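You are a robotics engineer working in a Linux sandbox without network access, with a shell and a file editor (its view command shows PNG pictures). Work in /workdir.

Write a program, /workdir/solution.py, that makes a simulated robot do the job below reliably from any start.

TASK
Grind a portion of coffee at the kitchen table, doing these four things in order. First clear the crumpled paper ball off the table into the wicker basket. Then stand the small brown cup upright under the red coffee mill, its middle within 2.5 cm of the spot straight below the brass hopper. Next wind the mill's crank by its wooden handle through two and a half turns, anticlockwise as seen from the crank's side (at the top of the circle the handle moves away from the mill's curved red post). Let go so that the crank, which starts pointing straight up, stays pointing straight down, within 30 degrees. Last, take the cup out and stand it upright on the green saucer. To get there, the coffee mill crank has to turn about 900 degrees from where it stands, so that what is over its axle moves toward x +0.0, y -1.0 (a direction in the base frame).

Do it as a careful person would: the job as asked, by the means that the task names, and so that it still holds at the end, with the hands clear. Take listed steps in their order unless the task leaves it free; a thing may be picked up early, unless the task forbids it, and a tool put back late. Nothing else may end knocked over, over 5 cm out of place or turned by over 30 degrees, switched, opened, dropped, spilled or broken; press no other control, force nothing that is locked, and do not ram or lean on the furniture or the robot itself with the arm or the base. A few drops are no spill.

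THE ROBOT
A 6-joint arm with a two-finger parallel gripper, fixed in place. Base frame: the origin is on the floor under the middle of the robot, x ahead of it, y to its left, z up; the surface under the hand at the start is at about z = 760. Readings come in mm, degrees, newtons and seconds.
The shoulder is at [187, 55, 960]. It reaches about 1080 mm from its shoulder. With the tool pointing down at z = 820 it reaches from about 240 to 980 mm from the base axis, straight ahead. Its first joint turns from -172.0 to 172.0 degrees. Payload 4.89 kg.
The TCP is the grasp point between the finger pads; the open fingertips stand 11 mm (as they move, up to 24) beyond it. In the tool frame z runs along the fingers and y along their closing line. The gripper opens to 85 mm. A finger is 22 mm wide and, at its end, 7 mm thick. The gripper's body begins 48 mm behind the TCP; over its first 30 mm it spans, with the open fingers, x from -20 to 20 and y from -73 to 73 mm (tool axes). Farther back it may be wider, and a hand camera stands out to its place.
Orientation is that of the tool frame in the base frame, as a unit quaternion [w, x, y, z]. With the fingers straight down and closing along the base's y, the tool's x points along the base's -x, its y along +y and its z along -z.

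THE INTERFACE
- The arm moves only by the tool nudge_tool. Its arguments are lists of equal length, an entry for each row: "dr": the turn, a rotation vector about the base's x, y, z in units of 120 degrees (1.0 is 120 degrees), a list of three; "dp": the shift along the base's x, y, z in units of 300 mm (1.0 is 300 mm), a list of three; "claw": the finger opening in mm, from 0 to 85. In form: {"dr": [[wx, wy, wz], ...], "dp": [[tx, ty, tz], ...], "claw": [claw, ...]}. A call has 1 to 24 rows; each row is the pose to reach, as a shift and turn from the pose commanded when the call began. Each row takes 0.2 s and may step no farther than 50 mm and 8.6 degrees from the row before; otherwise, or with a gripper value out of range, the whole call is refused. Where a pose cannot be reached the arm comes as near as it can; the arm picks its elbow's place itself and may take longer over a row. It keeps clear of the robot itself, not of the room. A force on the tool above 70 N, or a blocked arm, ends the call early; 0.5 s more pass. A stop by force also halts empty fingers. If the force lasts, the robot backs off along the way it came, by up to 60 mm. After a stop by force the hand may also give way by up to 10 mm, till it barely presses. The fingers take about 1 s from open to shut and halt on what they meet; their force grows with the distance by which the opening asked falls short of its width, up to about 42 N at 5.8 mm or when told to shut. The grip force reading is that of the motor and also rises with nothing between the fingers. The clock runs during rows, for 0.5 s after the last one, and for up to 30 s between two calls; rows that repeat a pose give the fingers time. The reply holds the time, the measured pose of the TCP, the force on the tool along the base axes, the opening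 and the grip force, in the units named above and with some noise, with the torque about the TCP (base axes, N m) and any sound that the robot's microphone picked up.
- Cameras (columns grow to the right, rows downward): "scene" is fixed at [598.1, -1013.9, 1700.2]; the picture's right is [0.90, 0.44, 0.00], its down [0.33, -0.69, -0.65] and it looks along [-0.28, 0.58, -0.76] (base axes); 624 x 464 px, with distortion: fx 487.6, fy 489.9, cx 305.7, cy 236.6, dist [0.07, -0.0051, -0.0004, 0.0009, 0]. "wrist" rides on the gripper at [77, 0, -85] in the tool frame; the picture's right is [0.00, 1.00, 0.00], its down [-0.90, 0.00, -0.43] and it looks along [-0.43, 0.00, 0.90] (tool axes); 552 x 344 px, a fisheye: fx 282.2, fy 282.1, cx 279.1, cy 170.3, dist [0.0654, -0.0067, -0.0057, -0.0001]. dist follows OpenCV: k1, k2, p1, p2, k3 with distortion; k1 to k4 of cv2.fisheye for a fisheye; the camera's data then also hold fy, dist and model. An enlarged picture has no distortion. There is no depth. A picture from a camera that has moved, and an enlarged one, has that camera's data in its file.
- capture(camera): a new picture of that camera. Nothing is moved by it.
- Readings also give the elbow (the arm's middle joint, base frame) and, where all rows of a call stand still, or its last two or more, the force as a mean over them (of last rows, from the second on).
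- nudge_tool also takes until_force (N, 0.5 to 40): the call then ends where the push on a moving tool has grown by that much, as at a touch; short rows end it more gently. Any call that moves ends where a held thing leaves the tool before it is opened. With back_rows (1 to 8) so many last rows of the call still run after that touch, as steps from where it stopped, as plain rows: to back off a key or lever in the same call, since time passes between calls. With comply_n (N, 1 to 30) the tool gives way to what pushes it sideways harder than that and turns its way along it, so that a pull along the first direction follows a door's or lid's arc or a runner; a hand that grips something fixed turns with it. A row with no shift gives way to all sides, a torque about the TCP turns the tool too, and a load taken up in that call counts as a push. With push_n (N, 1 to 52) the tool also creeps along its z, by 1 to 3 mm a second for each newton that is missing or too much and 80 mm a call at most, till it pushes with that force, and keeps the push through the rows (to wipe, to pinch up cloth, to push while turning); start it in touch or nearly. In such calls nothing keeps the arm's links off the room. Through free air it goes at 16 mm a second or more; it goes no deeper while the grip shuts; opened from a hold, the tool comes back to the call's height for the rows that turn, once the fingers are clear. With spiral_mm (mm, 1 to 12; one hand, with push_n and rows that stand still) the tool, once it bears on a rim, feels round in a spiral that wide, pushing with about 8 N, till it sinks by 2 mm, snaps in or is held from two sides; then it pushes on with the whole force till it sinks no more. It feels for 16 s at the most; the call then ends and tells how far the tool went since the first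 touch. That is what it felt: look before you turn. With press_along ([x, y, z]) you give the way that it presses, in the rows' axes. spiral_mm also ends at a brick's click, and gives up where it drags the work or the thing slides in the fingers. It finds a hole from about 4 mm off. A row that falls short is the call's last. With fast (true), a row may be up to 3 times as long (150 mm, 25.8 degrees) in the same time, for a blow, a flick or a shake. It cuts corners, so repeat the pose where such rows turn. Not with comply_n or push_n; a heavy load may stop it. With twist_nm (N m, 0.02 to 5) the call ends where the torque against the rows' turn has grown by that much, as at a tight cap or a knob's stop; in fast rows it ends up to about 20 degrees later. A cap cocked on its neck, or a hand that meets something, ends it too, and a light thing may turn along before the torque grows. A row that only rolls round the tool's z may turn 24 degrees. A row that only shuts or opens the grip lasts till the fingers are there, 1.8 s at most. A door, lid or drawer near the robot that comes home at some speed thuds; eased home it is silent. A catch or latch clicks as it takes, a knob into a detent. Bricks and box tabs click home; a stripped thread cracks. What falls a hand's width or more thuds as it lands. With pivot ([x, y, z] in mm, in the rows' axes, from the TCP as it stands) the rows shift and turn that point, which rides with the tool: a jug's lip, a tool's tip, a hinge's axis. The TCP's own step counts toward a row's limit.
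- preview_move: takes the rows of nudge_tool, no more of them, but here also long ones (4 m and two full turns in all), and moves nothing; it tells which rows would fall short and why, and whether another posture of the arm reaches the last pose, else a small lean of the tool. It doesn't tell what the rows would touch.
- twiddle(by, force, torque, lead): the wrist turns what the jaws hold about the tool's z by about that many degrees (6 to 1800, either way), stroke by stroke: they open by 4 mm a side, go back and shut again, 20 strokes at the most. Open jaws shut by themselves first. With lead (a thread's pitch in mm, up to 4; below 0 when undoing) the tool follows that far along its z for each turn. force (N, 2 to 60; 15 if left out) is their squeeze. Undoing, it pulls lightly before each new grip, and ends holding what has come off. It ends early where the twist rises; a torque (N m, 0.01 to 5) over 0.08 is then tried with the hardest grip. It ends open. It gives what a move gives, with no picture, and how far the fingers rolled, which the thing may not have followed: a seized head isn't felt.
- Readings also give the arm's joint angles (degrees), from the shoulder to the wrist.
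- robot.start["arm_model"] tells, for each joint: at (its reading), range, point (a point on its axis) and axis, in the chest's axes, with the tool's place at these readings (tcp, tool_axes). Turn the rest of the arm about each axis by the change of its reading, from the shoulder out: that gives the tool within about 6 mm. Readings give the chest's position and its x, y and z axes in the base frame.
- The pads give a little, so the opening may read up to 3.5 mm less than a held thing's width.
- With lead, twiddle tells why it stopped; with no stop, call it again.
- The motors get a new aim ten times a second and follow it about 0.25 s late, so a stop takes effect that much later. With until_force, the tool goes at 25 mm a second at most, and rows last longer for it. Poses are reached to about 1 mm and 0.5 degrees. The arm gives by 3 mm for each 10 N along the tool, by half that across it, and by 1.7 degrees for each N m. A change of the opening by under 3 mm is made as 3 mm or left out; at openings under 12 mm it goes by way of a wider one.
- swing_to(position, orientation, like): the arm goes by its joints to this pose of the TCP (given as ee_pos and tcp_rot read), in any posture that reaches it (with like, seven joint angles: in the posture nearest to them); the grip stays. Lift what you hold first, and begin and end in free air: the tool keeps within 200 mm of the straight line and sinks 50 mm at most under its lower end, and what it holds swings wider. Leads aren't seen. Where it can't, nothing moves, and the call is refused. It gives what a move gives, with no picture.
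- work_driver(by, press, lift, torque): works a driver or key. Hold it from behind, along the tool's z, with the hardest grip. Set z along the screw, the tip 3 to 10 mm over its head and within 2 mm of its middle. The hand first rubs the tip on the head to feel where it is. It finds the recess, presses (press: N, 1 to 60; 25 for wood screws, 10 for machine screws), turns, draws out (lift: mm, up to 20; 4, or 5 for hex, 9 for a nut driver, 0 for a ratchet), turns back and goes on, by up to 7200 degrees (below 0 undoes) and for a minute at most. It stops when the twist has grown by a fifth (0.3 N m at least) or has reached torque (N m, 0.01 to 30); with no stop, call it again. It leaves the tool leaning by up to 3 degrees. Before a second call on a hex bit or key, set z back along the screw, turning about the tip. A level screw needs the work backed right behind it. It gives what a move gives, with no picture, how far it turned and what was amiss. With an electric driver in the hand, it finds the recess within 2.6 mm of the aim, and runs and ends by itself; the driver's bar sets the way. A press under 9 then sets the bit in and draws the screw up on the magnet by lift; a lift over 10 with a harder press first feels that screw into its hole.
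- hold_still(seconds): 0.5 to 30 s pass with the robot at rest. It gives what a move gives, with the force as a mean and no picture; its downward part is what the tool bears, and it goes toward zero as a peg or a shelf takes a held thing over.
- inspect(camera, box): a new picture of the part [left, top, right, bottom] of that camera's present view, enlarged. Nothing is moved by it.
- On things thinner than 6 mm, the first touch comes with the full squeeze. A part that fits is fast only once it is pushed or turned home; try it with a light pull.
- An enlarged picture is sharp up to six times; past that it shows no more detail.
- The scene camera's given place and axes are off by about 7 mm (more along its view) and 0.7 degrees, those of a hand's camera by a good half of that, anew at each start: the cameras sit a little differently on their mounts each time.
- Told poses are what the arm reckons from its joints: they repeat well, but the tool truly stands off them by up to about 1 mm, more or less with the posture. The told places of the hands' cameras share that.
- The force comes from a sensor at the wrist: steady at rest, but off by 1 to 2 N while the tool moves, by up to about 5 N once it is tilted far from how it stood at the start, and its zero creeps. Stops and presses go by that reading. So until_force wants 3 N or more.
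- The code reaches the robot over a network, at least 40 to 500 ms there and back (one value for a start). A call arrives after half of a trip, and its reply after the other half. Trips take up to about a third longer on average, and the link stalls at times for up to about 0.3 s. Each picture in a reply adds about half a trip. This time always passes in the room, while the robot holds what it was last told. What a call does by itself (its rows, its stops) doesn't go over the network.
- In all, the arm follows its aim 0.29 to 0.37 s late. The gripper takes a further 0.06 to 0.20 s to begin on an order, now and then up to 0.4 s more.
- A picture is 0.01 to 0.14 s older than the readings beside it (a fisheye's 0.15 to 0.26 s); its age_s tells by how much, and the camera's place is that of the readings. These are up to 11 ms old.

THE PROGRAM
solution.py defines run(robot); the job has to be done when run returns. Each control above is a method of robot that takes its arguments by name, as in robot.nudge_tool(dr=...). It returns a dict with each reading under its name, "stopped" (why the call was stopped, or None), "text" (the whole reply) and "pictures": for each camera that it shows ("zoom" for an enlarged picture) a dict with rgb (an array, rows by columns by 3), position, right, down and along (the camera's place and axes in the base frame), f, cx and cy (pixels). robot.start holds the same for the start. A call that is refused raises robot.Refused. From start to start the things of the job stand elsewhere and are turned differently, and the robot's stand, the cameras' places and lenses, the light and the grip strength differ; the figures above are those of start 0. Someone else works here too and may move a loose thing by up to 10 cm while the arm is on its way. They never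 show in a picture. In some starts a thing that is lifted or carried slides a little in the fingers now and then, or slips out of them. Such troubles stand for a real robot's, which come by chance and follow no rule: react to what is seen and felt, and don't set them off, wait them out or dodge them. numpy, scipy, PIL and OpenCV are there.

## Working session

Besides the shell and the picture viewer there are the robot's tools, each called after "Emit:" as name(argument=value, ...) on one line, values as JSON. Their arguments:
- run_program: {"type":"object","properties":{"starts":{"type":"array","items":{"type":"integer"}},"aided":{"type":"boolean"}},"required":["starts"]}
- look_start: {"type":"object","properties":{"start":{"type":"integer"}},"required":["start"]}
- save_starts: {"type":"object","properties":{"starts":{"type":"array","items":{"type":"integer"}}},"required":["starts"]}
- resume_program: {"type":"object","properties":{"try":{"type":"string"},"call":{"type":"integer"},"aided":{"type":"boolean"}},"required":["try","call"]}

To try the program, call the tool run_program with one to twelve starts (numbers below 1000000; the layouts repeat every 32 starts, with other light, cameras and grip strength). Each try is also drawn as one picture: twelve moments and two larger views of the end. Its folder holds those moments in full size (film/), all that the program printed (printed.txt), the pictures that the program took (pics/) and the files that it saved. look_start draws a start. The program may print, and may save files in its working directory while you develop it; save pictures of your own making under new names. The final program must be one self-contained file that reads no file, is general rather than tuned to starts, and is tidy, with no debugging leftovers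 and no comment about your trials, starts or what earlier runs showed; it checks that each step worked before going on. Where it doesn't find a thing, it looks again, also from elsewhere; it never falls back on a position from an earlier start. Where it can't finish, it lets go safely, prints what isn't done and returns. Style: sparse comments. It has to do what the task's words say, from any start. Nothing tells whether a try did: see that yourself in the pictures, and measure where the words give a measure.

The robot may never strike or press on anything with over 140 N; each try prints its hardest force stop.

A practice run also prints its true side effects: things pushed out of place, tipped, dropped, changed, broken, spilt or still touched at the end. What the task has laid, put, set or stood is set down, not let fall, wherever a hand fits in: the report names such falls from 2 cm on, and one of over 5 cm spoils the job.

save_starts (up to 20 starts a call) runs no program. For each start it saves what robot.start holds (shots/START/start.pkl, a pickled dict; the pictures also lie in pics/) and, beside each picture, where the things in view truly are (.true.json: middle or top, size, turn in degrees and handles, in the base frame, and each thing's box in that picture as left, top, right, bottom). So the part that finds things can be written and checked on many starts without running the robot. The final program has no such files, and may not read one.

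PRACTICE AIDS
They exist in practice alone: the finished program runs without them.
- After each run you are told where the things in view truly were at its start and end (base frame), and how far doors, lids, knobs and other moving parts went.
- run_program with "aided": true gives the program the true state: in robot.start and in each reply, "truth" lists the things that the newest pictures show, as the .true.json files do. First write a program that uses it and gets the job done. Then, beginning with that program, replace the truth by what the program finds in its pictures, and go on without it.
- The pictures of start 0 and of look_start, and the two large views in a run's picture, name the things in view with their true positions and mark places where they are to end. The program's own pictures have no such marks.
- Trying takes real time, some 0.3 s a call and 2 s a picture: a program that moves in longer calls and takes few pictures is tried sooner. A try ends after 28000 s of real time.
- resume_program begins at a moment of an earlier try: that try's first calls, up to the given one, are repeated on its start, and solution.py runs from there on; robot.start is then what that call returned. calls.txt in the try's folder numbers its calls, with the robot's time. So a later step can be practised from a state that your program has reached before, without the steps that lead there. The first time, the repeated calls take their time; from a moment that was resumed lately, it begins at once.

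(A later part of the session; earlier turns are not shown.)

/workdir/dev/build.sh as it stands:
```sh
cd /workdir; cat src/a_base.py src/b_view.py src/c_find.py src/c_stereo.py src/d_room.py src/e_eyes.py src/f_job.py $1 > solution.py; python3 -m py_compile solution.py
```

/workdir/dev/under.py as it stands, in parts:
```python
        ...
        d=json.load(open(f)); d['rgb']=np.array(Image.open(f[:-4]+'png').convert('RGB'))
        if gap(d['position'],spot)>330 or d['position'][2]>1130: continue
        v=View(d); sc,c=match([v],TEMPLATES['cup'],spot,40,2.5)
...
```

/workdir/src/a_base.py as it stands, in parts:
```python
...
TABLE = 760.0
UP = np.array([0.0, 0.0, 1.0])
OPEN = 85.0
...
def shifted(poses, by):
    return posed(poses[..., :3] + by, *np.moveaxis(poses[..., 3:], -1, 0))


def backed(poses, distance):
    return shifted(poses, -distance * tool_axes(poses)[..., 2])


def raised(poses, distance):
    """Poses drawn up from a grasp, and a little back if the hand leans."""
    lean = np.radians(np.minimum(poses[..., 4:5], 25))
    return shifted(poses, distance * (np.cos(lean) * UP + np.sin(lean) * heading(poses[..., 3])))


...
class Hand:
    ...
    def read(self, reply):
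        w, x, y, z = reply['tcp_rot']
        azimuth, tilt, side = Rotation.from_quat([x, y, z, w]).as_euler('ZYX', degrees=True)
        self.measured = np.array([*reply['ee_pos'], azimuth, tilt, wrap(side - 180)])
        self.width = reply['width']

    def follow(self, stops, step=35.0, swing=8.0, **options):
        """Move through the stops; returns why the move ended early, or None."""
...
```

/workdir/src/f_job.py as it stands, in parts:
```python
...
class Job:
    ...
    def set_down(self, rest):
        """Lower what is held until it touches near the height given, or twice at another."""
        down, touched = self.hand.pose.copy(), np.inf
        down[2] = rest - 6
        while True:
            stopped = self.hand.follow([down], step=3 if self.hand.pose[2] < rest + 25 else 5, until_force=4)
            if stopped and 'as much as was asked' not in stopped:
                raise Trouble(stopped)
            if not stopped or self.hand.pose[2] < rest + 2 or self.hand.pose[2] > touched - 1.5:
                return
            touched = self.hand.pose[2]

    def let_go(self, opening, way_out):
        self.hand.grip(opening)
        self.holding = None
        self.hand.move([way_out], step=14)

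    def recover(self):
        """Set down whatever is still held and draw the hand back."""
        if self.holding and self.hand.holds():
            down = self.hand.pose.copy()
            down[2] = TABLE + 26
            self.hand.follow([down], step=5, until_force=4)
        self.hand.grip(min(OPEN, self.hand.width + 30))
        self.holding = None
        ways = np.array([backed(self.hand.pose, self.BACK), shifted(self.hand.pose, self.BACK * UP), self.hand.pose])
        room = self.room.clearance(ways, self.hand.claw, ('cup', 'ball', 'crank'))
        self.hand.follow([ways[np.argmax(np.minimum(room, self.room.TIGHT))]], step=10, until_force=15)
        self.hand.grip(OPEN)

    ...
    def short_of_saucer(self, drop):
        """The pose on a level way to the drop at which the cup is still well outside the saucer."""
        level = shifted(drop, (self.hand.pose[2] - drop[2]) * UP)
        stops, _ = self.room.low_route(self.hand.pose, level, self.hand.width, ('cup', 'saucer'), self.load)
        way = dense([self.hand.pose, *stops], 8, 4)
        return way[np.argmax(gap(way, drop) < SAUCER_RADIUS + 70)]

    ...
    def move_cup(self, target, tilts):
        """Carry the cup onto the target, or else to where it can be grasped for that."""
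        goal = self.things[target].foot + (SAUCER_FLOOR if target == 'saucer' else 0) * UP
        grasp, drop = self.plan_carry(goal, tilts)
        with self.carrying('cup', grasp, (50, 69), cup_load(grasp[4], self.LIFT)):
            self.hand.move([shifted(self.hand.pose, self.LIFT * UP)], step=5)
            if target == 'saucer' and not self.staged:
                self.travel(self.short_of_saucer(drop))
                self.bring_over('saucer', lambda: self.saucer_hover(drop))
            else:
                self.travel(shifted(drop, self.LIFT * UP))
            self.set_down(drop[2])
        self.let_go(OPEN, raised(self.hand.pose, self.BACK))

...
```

```bash
cd /workdir; python3 - <<'E'
def sub(f,a,b,n=1):
    s=open(f).read(); assert s.count(a)==n,(f,a,s.count(a)); open(f,'w').write(s.replace(a,b))
sub('src/a_base.py','''def backed(poses, distance):
''','''def at_height(pose, height):
    return shifted(pose, (height - pose[2]) * UP)


def backed(poses, distance):
''')
J='src/f_job.py'
sub(J,'''        down, touched = self.hand.pose.copy(), np.inf
        down[2] = rest - 6
''','''        down, touched = at_height(self.hand.pose, rest - 6), np.inf
''')
sub(J,'''            down = self.hand.pose.copy()
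            down[2] = TABLE + 26
            self.hand.follow([down], step=5, until_force=4)
''','''            self.hand.follow([at_height(self.hand.pose, TABLE + 26)], step=5, until_force=4)
''')
sub(J,'''        level = shifted(drop, (self.hand.pose[2] - drop[2]) * UP)
''','''        level = at_height(drop, self.hand.pose[2])
''')
sub(J,"self.let_go(OPEN, raised(self.hand.pose, self.BACK))","self.let_go(OPEN, raised(at_height(self.hand.pose, drop[2]), self.BACK))")
E
sh dev/build.sh; awk 'length>120' solution.py; cp solution.py final_v3.py
```

```text
(no output)
```

Emit:
run_program(starts=[200,201,202,203,204,205,206,207,208,209,210,211])

```text
start 200: the program ran to its end; ended at 435 s after 221 calls; force stops 0; side effects: none; picture: runs/044_start200/film.png
truly, at the start (base frame, mm): paper ball middle [597.0, 642.0, 778.0], turned 92.0 degrees; wicker basket middle [437.0, 296.0, 812.0], turned 133.0 degrees; coffee cup middle [321.0, 525.0, 789.0], turned 27.0 degrees; spot under the coffee mill top [230.0, 612.0, 760.0], turned 135.0 degrees; coffee mill crank middle [173.0, 668.0, 963.0], turned to 0.0 degrees (shut 0.0, open 360.0); glass saucer middle [247.0, 813.0, 771.0], turned 135.0 degrees; nutcracker lever middle [21.0, 771.0, 950.0], turned to 0.0 degrees (shut 0.0, open 76.0)
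truly, at the end (base frame, mm): wicker basket middle [437.0, 296.0, 812.0], turned 133.0 degrees; coffee cup middle [257.0, 811.0, 796.0], turned -13.0 degrees; spot under the coffee mill top [230.0, 612.0, 760.0], turned 135.0 degrees; coffee mill crank middle [172.0, 667.0, 867.0], turned to 901.6 degrees (shut 0.0, open 360.0); glass saucer middle [247.0, 813.0, 771.0], turned 135.0 degrees; nutcracker lever middle [21.0, 771.0, 950.0], turned to 0.0 degrees (shut 0.0, open 76.0)
truly, parts that move: coffee mill crank turns from 0 (shut) to 360 (open) degrees: 0 at the start, 0 to 901.6 on the way, 901.6 at the end; nutcracker lever turns from 0 (shut) to 76 (open) degrees: 0 at the start, 0 to 0 on the way, 0 at the end; pastry press lever turns from 0 (shut) to 76 (open) degrees: 0 at the start, 0 to 0 on the way, 0 at the end; flip turns from 0 (shut) to 125 (open) degrees: -0 at the start, -0 to -0 on the way, -0 at the end
All four steps are done.

start 201: the program ran to its end; ended at 477 s after 233 calls; force stops 0; side effects: none; picture: runs/044_start201/film.png
truly, at the start (base frame, mm): paper ball middle [707.0, -495.0, 778.0], turned -15.0 degrees; wicker basket middle [327.0, -391.0, 812.0], turned -52.0 degrees; coffee cup middle [433.0, -170.0, 789.0], turned -40.0 degrees; spot under the coffee mill top [647.0, -124.0, 760.0], turned 45.0 degrees; coffee mill crank middle [704.0, -68.0, 963.0], turned to 0.0 degrees (shut 0.0, open 360.0); glass saucer middle [848.0, -142.0, 771.0], turned 45.0 degrees; nutcracker lever middle [806.0, 85.0, 950.0], turned to 0.0 degrees (shut 0.0, open 76.0)
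truly, at the end (base frame, mm): paper ball middle [348.0, -363.0, 784.0], turned 34.0 degrees; wicker basket middle [327.0, -391.0, 812.0], turned -52.0 degrees; coffee cup middle [845.0, -149.0, 796.0], turned -111.0 degrees; spot under the coffee mill top [647.0, -124.0, 760.0], turned 45.0 degrees; coffee mill crank middle [703.0, -67.0, 867.0], turned to 901.0 degrees (shut 0.0, open 360.0); glass saucer middle [848.0, -142.0, 771.0], turned 45.0 degrees; nutcracker lever middle [806.0, 85.0, 950.0], turned to 0.0 degrees (shut 0.0, open 76.0)
truly, parts that move: coffee mill crank turns from 0 (shut) to 360 (open) degrees: 0 at the start, 0 to 901 on the way, 901 at the end; nutcracker lever turns from 0 (shut) to 76 (open) degrees: 0 at the start, 0 to 0 on the way, 0 at the end; pastry press lever turns from 0 (shut) to 76 (open) degrees: 0 at the start, 0 to 0 on the way, 0 at the end
All four steps are done.

start 202: the program ran to its end; ended at 494 s after 240 calls; force stops 0; side effects: none; picture: runs/044_start202/film.png
truly, at the start (base frame, mm): paper ball middle [678.0, 628.0, 778.0], turned 41.0 degrees; wicker basket middle [511.0, 274.0, 812.0], turned -52.0 degrees; coffee cup middle [425.0, 547.0, 789.0], turned -87.0 degrees; spot under the coffee mill top [301.0, 612.0, 760.0], turned 135.0 degrees; coffee mill crank middle [244.0, 668.0, 963.0], turned to 0.0 degrees (shut 0.0, open 360.0); glass saucer middle [318.0, 813.0, 771.0], turned 135.0 degrees
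truly, at the end (base frame, mm): paper ball middle [517.0, 292.0, 784.0], turned 28.0 degrees; wicker basket middle [511.0, 274.0, 812.0], turned -52.0 degrees; coffee cup middle [308.0, 816.0, 796.0], turned 165.0 degrees; spot under the coffee mill top [301.0, 612.0, 760.0], turned 135.0 degrees; coffee mill crank middle [242.0, 667.0, 867.0], turned to 902.5 degrees (shut 0.0, open 360.0); glass saucer middle [318.0, 813.0, 771.0], turned 135.0 degrees; nutcracker lever middle [92.0, 771.0, 950.0], turned to 0.0 degrees (shut 0.0, open 76.0)
truly, parts that move: coffee mill crank turns from 0 (shut) to 360 (open) degrees: 0 at the start, -0.2 to 902.5 on the way, 902.5 at the end; nutcracker lever turns from 0 (shut) to 76 (open) degrees: 0 at the start, 0 to 0 on the way, 0 at the end; pastry press lever turns from 0 (shut) to 76 (open) degrees: 0 at the start, 0 to 0 on the way, 0 at the end
All four steps are done.

start 203: the program ran to its end; ended at 431 s after 213 calls; force stops 0; side effects: none; picture: runs/044_start203/film.png
truly, at the start (base frame, mm): paper ball middle [928.0, -5.0, 778.0], turned -59.0 degrees; wicker basket middle [507.0, -130.0, 812.0], turned -91.0 degrees; coffee cup middle [634.0, 90.0, 789.0], turned 81.0 degrees; spot under the coffee mill top [595.0, 220.0, 760.0], turned 90.0 degrees; coffee mill crank middle [595.0, 300.0, 963.0], turned to 0.0 degrees (shut 0.0, open 360.0); glass saucer middle [750.0, 350.0, 771.0], turned 90.0 degrees; nutcracker lever middle [560.0, 480.0, 950.0], turned to 0.0 degrees (shut 0.0, open 76.0)
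truly, at the end (base frame, mm): paper ball middle [514.0, -123.0, 784.0], turned -94.0 degrees; wicker basket middle [507.0, -130.0, 812.0], turned -91.0 degrees; coffee cup middle [748.0, 360.0, 796.0], turned 99.0 degrees; spot under the coffee mill top [595.0, 220.0, 760.0], turned 90.0 degrees; coffee mill crank middle [593.0, 300.0, 867.0], turned to 902.2 degrees (shut 0.0, open 360.0); glass saucer middle [750.0, 350.0, 771.0], turned 90.0 degrees; nutcracker lever middle [560.0, 480.0, 950.0], turned to 0.0 degrees (shut 0.0, open 76.0)
truly, parts that move: coffee mill crank turns from 0 (shut) to 360 (open) degrees: 0 at the start, 0 to 902.2 on the way, 902.2 at the end; nutcracker lever turns from 0 (shut) to 76 (open) degrees: 0 at the start, 0 to 0 on the way, 0 at the end; pastry press lever turns from 0 (shut) to 76 (open) degrees: 0 at the start, 0 to 0 on the way, 0 at the end
All four steps are done.

start 204: the program ran to its end; ended at 546 s after 262 calls; force stops 0; side effects: none; picture: runs/044_start204/film.png
truly, at the start (base frame, mm): paper ball middle [820.0, -408.0, 778.0], turned 141.0 degrees; wicker basket middle [399.0, -212.0, 812.0], turned -162.0 degrees; coffee cup middle [691.0, -73.0, 789.0], turned -161.0 degrees; spot under the coffee mill top [718.0, 18.0, 760.0], turned 45.0 degrees; coffee mill crank middle [774.0, 74.0, 963.0], turned to 0.0 degrees (shut 0.0, open 360.0); glass saucer middle [919.0, 0.0, 771.0], turned 45.0 degrees; kitchen roll middle [297.0, -453.0, 880.0], turned 45.0 degrees
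truly, at the end (base frame, mm): paper ball middle [421.0, -173.0, 784.0], turned 142.0 degrees; wicker basket middle [399.0, -212.0, 812.0], turned -162.0 degrees; coffee cup middle [916.0, -8.0, 796.0], turned -114.0 degrees; spot under the coffee mill top [718.0, 18.0, 760.0], turned 45.0 degrees; coffee mill crank middle [774.0, 74.0, 867.0], turned to 900.3 degrees (shut 0.0, open 360.0); glass saucer middle [919.0, 0.0, 771.0], turned 45.0 degrees; kitchen roll middle [297.0, -453.0, 880.0], turned 45.0 degrees
truly, parts that move: coffee mill crank turns from 0 (shut) to 360 (open) degrees: 0 at the start, 0 to 900.3 on the way, 900.3 at the end; nutcracker lever turns from 0 (shut) to 76 (open) degrees: 0 at the start, 0 to 0 on the way, 0 at the end; pastry press lever turns from 0 (shut) to 76 (open) degrees: 0 at the start, 0 to 0 on the way, 0 at the end
All four steps are done.

start 205: the program ran to its end; ended at 460 s after 214 calls; force stops 0; side effects: none; picture: runs/044_start205/film.png
truly, at the start (base frame, mm): paper ball middle [749.0, -25.0, 778.0], turned 107.0 degrees; wicker basket middle [543.0, -179.0, 812.0], turned -151.0 degrees; coffee cup middle [484.0, 105.0, 789.0], turned -37.0 degrees; spot under the coffee mill top [595.0, 220.0, 760.0], turned 90.0 degrees; coffee mill crank middle [595.0, 300.0, 963.0], turned to 0.0 degrees (shut 0.0, open 360.0); glass saucer middle [750.0, 350.0, 771.0], turned 90.0 degrees; nutcracker lever middle [560.0, 480.0, 950.0], turned to 0.0 degrees (shut 0.0, open 76.0)
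truly, at the end (base frame, mm): paper ball middle [554.0, -181.0, 784.0], turned 72.0 degrees; wicker basket middle [543.0, -179.0, 812.0], turned -151.0 degrees; coffee cup middle [753.0, 345.0, 796.0], turned -55.0 degrees; spot under the coffee mill top [595.0, 220.0, 760.0], turned 90.0 degrees; coffee mill crank middle [593.0, 300.0, 867.0], turned to 902.0 degrees (shut 0.0, open 360.0); glass saucer middle [750.0, 350.0, 771.0], turned 90.0 degrees; nutcracker lever middle [560.0, 480.0, 950.0], turned to 0.0 degrees (shut 0.0, open 76.0)
truly, parts that move: coffee mill crank turns from 0 (shut) to 360 (open) degrees: 0 at the start, -0.1 to 902 on the way, 902 at the end; nutcracker lever turns from 0 (shut) to 76 (open) degrees: 0 at the start, 0 to 0 on the way, 0 at the end; pastry press lever turns from 0 (shut) to 76 (open) degrees: 0 at the start, 0 to 0 on the way, 0 at the end
All four steps are done.

start 206: the program ran to its end; ended at 476 s after 224 calls; force stops 0; side effects: none; picture: runs/044_start206/film.png
truly, at the start (base frame, mm): paper ball middle [580.0, -339.0, 778.0], turned -30.0 degrees; wicker basket middle [296.0, -397.0, 812.0], turned -134.0 degrees; coffee cup middle [466.0, -304.0, 789.0], turned -66.0 degrees; spot under the coffee mill top [576.0, -194.0, 760.0], turned 45.0 degrees; coffee mill crank middle [633.0, -138.0, 963.0], turned to 0.0 degrees (shut 0.0, open 360.0); glass saucer middle [778.0, -212.0, 771.0], turned 45.0 degrees; kitchen roll middle [156.0, -665.0, 880.0], turned 45.0 degrees
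truly, at the end (base frame, mm): paper ball middle [306.0, -398.0, 784.0], turned -15.0 degrees; wicker basket middle [297.0, -397.0, 812.0], turned -134.0 degrees; coffee cup middle [777.0, -221.0, 796.0], turned -101.0 degrees; spot under the coffee mill top [576.0, -194.0, 760.0], turned 45.0 degrees; coffee mill crank middle [631.0, -137.0, 867.0], turned to 902.0 degrees (shut 0.0, open 360.0); glass saucer middle [778.0, -212.0, 771.0], turned 45.0 degrees; kitchen roll middle [156.0, -665.0, 880.0], turned 45.0 degrees
truly, parts that move: coffee mill crank turns from 0 (shut) to 360 (open) degrees: 0 at the start, -0.1 to 902 on the way, 902 at the end; nutcracker lever turns from 0 (shut) to 76 (open) degrees: 0 at the start, 0 to 0 on the way, 0 at the end; pastry press lever turns from 0 (shut) to 76 (open) degrees: 0 at the start, 0 to 0 on the way, 0 at the end
All four steps are done.

start 207: the program ran to its end; ended at 471 s after 216 calls; force stops 0; side effects: none; picture: runs/044_start207/film.png
truly, at the start (base frame, mm): paper ball middle [535.0, -576.0, 778.0], turned -93.0 degrees; wicker basket middle [291.0, -501.0, 812.0], turned 45.0 degrees; coffee cup middle [435.0, -255.0, 789.0], turned 74.0 degrees; spot under the coffee mill top [541.0, -230.0, 760.0], turned 45.0 degrees; coffee mill crank middle [598.0, -173.0, 963.0], turned to 0.0 degrees (shut 0.0, open 360.0); glass saucer middle [742.0, -247.0, 771.0], turned 45.0 degrees; kitchen roll middle [120.0, -700.0, 880.0], turned 45.0 degrees; glass plate middle [401.0, -695.0, 770.0], turned 45.0 degrees
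truly, at the end (base frame, mm): paper ball middle [245.0, -505.0, 784.0], turned -101.0 degrees; wicker basket middle [291.0, -501.0, 812.0], turned 45.0 degrees; coffee cup middle [743.0, -237.0, 796.0], turned 86.0 degrees; spot under the coffee mill top [541.0, -230.0, 760.0], turned 45.0 degrees; coffee mill crank middle [596.0, -172.0, 867.0], turned to 901.6 degrees (shut 0.0, open 360.0); glass saucer middle [742.0, -247.0, 771.0], turned 45.0 degrees; kitchen roll middle [120.0, -700.0, 880.0], turned 45.0 degrees
truly, parts that move: coffee mill crank turns from 0 (shut) to 360 (open) degrees: 0 at the start, 0 to 901.6 on the way, 901.6 at the end; nutcracker lever turns from 0 (shut) to 76 (open) degrees: 0 at the start, 0 to 0 on the way, 0 at the end; pastry press lever turns from 0 (shut) to 76 (open) degrees: 0 at the start, 0 to 0 on the way, 0 at the end
All four steps are done.

start 208: the program ran to its end; ended at 490 s after 205 calls; force stops 0; side effects: none; picture: runs/044_start208/film.png
truly, at the start (base frame, mm): paper ball middle [735.0, 157.0, 778.0], turned -168.0 degrees; wicker basket middle [371.0, 34.0, 812.0], turned 10.0 degrees; coffee cup middle [365.0, 262.0, 789.0], turned -20.0 degrees; spot under the coffee mill top [445.0, 370.0, 760.0], turned 90.0 degrees; coffee mill crank middle [445.0, 450.0, 963.0], turned to 0.0 degrees (shut 0.0, open 360.0); glass saucer middle [600.0, 500.0, 771.0], turned 90.0 degrees; mortar middle [670.0, 280.0, 804.0], turned 90.0 degrees
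truly, at the end (base frame, mm): paper ball middle [376.0, -8.0, 784.0], turned 178.0 degrees; wicker basket middle [371.0, 34.0, 812.0], turned 10.0 degrees; coffee cup middle [605.0, 493.0, 796.0], turned -55.0 degrees; spot under the coffee mill top [445.0, 370.0, 760.0], turned 90.0 degrees; coffee mill crank middle [444.0, 450.0, 867.0], turned to 901.2 degrees (shut 0.0, open 360.0); glass saucer middle [600.0, 500.0, 771.0], turned 90.0 degrees; mortar middle [670.0, 280.0, 804.0], turned 90.0 degrees
truly, parts that move: coffee mill crank turns from 0 (shut) to 360 (open) degrees: 0 at the start, 0 to 901.2 on the way, 901.2 at the end; nutcracker lever turns from 0 (shut) to 76 (open) degrees: 0 at the start, 0 to 0 on the way, 0 at the end; pastry press lever turns from 0 (shut) to 76 (open) degrees: 0 at the start, 0 to 0 on the way, 0 at the end
All four steps are done.

start 209: the program ran to its end; ended at 514 s after 236 calls; force stops 0; side effects: none; picture: runs/044_start209/film.png
truly, at the start (base frame, mm): paper ball middle [939.0, 18.0, 778.0], turned -1.0 degrees; wicker basket middle [562.0, -195.0, 812.0], turned -84.0 degrees; coffee cup middle [689.0, 143.0, 789.0], turned -15.0 degrees; spot under the coffee mill top [645.0, 220.0, 760.0], turned 90.0 degrees; coffee mill crank middle [645.0, 300.0, 963.0], turned to 0.0 degrees (shut 0.0, open 360.0); glass saucer middle [800.0, 350.0, 771.0], turned 90.0 degrees
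truly, at the end (base frame, mm): paper ball middle [555.0, -181.0, 784.0], turned 19.0 degrees; wicker basket middle [562.0, -195.0, 812.0], turned -84.0 degrees; coffee cup middle [804.0, 343.0, 796.0], turned -55.0 degrees; spot under the coffee mill top [645.0, 220.0, 760.0], turned 90.0 degrees; coffee mill crank middle [642.0, 300.0, 867.0], turned to 903.3 degrees (shut 0.0, open 360.0); glass saucer middle [800.0, 350.0, 771.0], turned 90.0 degrees
truly, parts that move: coffee mill crank turns from 0 (shut) to 360 (open) degrees: 0 at the start, -0.1 to 903.3 on the way, 903.3 at the end; nutcracker lever turns from 0 (shut) to 76 (open) degrees: 0 at the start, 0 to 0 on the way, 0 at the end; pastry press lever turns from 0 (shut) to 76 (open) degrees: 0 at the start, 0 to 0 on the way, 0 at the end
All four steps are done.

start 210: the program ran to its end; ended at 466 s after 246 calls; force stops 0; side effects: none; picture: runs/044_start210/film.png
truly, at the start (base frame, mm): paper ball middle [152.0, -835.0, 778.0], turned -44.0 degrees; wicker basket middle [-12.0, -497.0, 812.0], turned -71.0 degrees; coffee cup middle [212.0, -508.0, 789.0], turned 99.0 degrees; spot under the coffee mill top [370.0, -545.0, 760.0], turned 0.0 degrees; coffee mill crank middle [450.0, -545.0, 963.0], turned to 0.0 degrees (shut 0.0, open 360.0); glass saucer middle [500.0, -700.0, 771.0], turned 0.0 degrees; kitchen roll middle [-260.0, -580.0, 880.0], turned 0.0 degrees; glass plate middle [-58.0, -775.0, 770.0], turned 0.0 degrees
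truly, at the end (base frame, mm): paper ball middle [-13.0, -516.0, 784.0], turned -114.0 degrees; wicker basket middle [-12.0, -497.0, 812.0], turned -71.0 degrees; coffee cup middle [509.0, -696.0, 796.0], turned 27.0 degrees; spot under the coffee mill top [370.0, -545.0, 760.0], turned 0.0 degrees; coffee mill crank middle [450.0, -542.0, 867.0], turned to 902.9 degrees (shut 0.0, open 360.0); glass saucer middle [500.0, -700.0, 771.0], turned 0.0 degrees; kitchen roll middle [-260.0, -580.0, 880.0], turned 0.0 degrees; glass plate middle [-58.0, -775.0, 770.0], turned 0.0 degrees
truly, parts that move: coffee mill crank turns from 0 (shut) to 360 (open) degrees: 0 at the start, 0 to 902.9 on the way, 902.9 at the end; nutcracker lever turns from 0 (shut) to 76 (open) degrees: 0 at the start, 0 to 0 on the way, 0 at the end; pastry press lever turns from 0 (shut) to 76 (open) degrees: 0 at the start, 0 to 0 on the way, 0 at the end
All four steps are done.

start 211: the program ran to its end; ended at 564 s after 254 calls; force stops 0; side effects: none; picture: runs/044_start211/film.png
truly, at the start (base frame, mm): paper ball middle [730.0, 323.0, 778.0], turned -2.0 degrees; wicker basket middle [416.0, 189.0, 812.0], turned 89.0 degrees; coffee cup middle [534.0, 487.0, 789.0], turned -116.0 degrees; spot under the coffee mill top [445.0, 570.0, 760.0], turned 90.0 degrees; coffee mill crank middle [445.0, 650.0, 963.0], turned to 0.0 degrees (shut 0.0, open 360.0); glass saucer middle [600.0, 700.0, 771.0], turned 90.0 degrees; mortar middle [670.0, 480.0, 804.0], turned 90.0 degrees; nutcracker lever middle [410.0, 830.0, 950.0], turned to 0.0 degrees (shut 0.0, open 76.0)
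truly, at the end (base frame, mm): paper ball middle [399.0, 245.0, 794.0], turned 31.0 degrees; wicker basket middle [416.0, 189.0, 812.0], turned 89.0 degrees; coffee cup middle [606.0, 694.0, 796.0], turned -43.0 degrees; spot under the coffee mill top [445.0, 570.0, 760.0], turned 90.0 degrees; coffee mill crank middle [442.0, 650.0, 867.0], turned to 902.6 degrees (shut 0.0, open 360.0); glass saucer middle [600.0, 700.0, 771.0], turned 90.0 degrees
truly, parts that move: coffee mill crank turns from 0 (shut) to 360 (open) degrees: 0 at the start, 0 to 902.6 on the way, 902.6 at the end; nutcracker lever turns from 0 (shut) to 76 (open) degrees: 0 at the start, 0 to 0 on the way, 0 at the end; pastry press lever turns from 0 (shut) to 76 (open) degrees: 0 at the start, 0 to 0 on the way, 0 at the end
All four steps are done.
```

View /workdir/runs/044_start200/film.png

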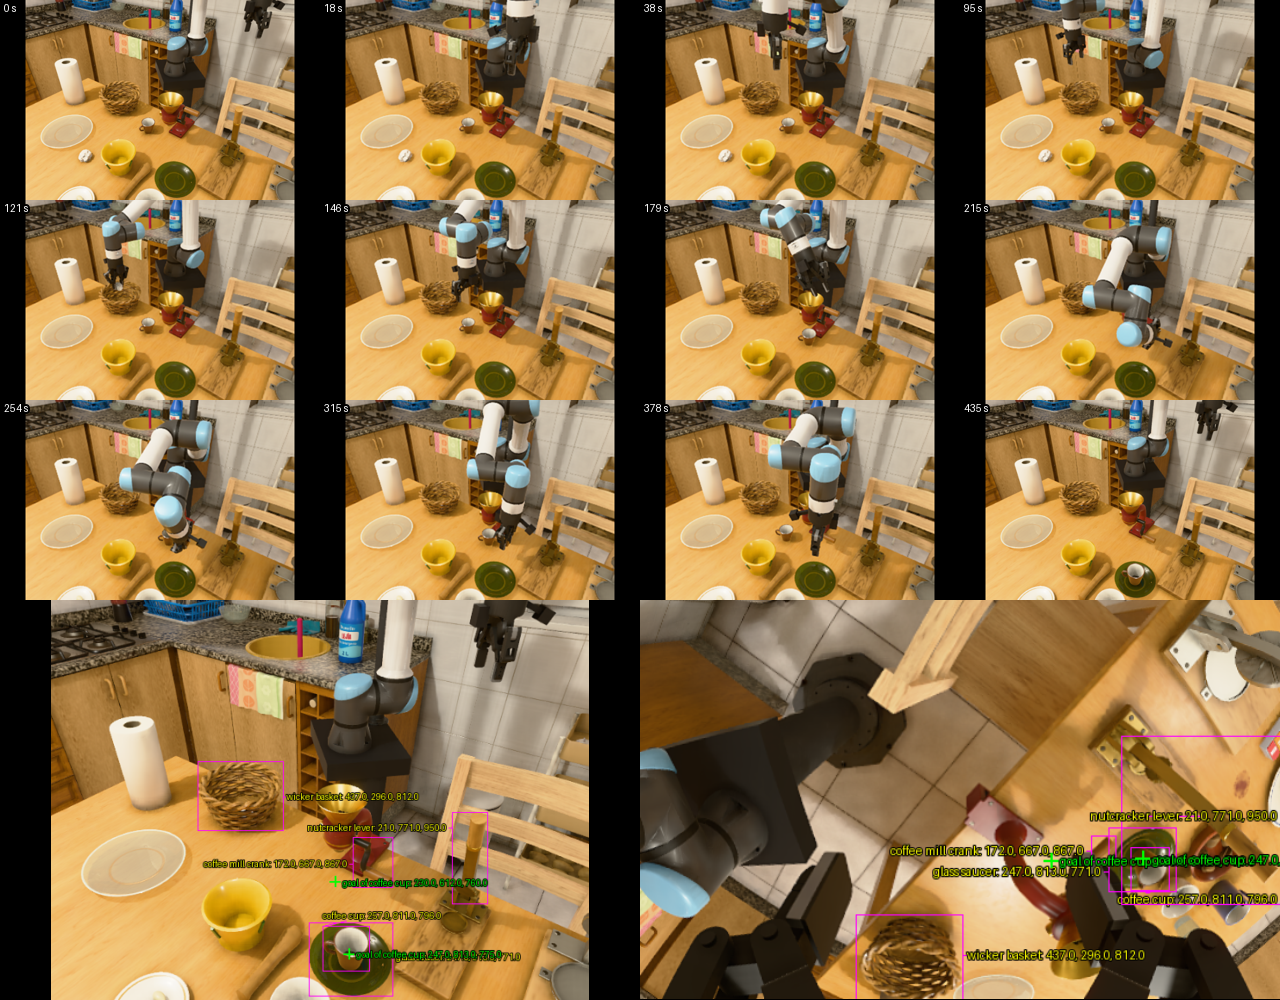

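```bash
cd /workdir; sed -i "s/if gap(d\['position'\],spot)>330 or d\['position'\]\[2\]>1130: continue/if gap(d['position'],spot)>330 or not 900<d['position'][2]<1130: continue/" dev/under.py; python3 dev/under.py '044_*'
```

```text
200 118:3.5 211:2.5
201 143:1.3 226:2.4
202 137:4.4 234:6.1
203 119:5.3 204:5.8
204 159:5.1 259:2.8
205 122:7.2 206:5.6
206 139:4.1 218:4.0
207 129:2.3 209:2.9
208 122:10.6 198:10.4
209 139:2.5 231:4.8
210 146:7.7 238:9.4
211 141:9.7 250:11.2
```

```bash
cd /workdir && cmp solution.py final_v3.py && echo same && wc solution.py && ls runs/044_start200 && ls runs/044_start200/pics | head -80 && cat runs/044_start200/printed.txt && sed -n 1,80p runs/044_start200/calls.txt | cut -c1-140
```

```text
same
 1352  7863 66760 solution.py
calls.txt
film
film.png
pics
printed.txt
solution.py
000_scene.json
000_scene.png
000_wrist.json
000_wrist.png
005_wrist.json
005_wrist.png
008_wrist.json
008_wrist.png
012_wrist.json
012_wrist.png
015_wrist.json
015_wrist.png
019_wrist.json
019_wrist.png
022_wrist.json
022_wrist.png
026_wrist.json
026_wrist.png
029_wrist.json
029_wrist.png
033_wrist.json
033_wrist.png
036_wrist.json
036_wrist.png
040_wrist.json
040_wrist.png
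043_wrist.json
043_wrist.png
047_wrist.json
047_wrist.png
050_wrist.json
050_wrist.png
054_wrist.json
054_wrist.png
057_wrist.json
057_wrist.png
061_wrist.json
061_wrist.png
064_wrist.json
064_wrist.png
068_wrist.json
068_wrist.png
072_wrist.json
072_wrist.png
075_wrist.json
075_wrist.png
085_wrist.json
085_wrist.png
095_wrist.json
095_wrist.png
098_wrist.json
098_wrist.png
102_wrist.json
102_wrist.png
105_wrist.json
105_wrist.png
118_wrist.json
118_wrist.png
202_wrist.json
202_wrist.png
205_wrist.json
205_wrist.png
208_wrist.json
208_wrist.png
211_wrist.json
211_wrist.png
215_wrist.json
215_wrist.png
227_wrist.json
227_wrist.png
230_wrist.json
230_wrist.png
233_wrist.json
233_wrist.png
241_wrist.json
241_wrist.png
244_wrist.json
244_wrist.png
251_wrist.json
251_wrist.png
All four steps are done.
1 1.3 s nudge_tool
2 4.6 s nudge_tool
3 5.7 s hold_still
4 5.8 s capture
5 8.0 s nudge_tool
6 9.1 s hold_still
7 9.3 s capture
8 11.2 s nudge_tool
9 12.3 s hold_still
10 12.5 s capture
11 14.5 s nudge_tool
12 15.6 s hold_still
13 15.7 s capture
14 17.8 s nudge_tool
15 18.9 s hold_still
16 19.0 s capture
17 21.0 s nudge_tool
18 22.1 s hold_still
19 22.2 s capture
20 24.8 s nudge_tool
21 25.9 s hold_still
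22 26.0 s capture
23 28.0 s nudge_tool
24 29.1 s hold_still
25 29.3 s capture
26 31.3 s nudge_tool
27 32.4 s hold_still
28 32.5 s capture
29 34.9 s nudge_tool
30 36.0 s hold_still
31 36.1 s capture
32 38.2 s nudge_tool
33 39.3 s hold_still
34 39.4 s capture
35 41.4 s nudge_tool
36 42.5 s hold_still
37 42.6 s capture
38 45.4 s nudge_tool
39 46.5 s hold_still
40 46.7 s capture
41 48.9 s nudge_tool
42 50.0 s hold_still
43 50.1 s capture
44 52.2 s nudge_tool
45 53.3 s hold_still
46 53.4 s capture
47 55.4 s nudge_tool
48 56.5 s hold_still
49 56.7 s capture
50 58.7 s nudge_tool
51 59.9 s hold_still
52 60.0 s capture
53 62.0 s nudge_tool
54 63.1 s hold_still
55 63.2 s capture
56 95.2 s nudge_tool
57 96.4 s hold_still
58 96.5 s capture
59 99.9 s nudge_tool
60 101.0 s hold_still
61 101.1 s capture
62 102.7 s nudge_tool
63 103.8 s hold_still
64 103.9 s capture
65 107.5 s nudge_tool
66 109.5 s nudge_tool
67 110.9 s nudge_tool
68 112.4 s nudge_tool
69 120.8 s nudge_tool
70 122.1 s nudge_tool
71 123.2 s hold_still
72 123.3 s capture
73 129.0 s nudge_tool
74 130.8 s nudge_tool
75 132.1 s nudge_tool
76 134.8 s nudge_tool
77 136.3 s nudge_tool
78 138.3 s nudge_tool
79 139.4 s hold_still
80 139.5 s capture
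```

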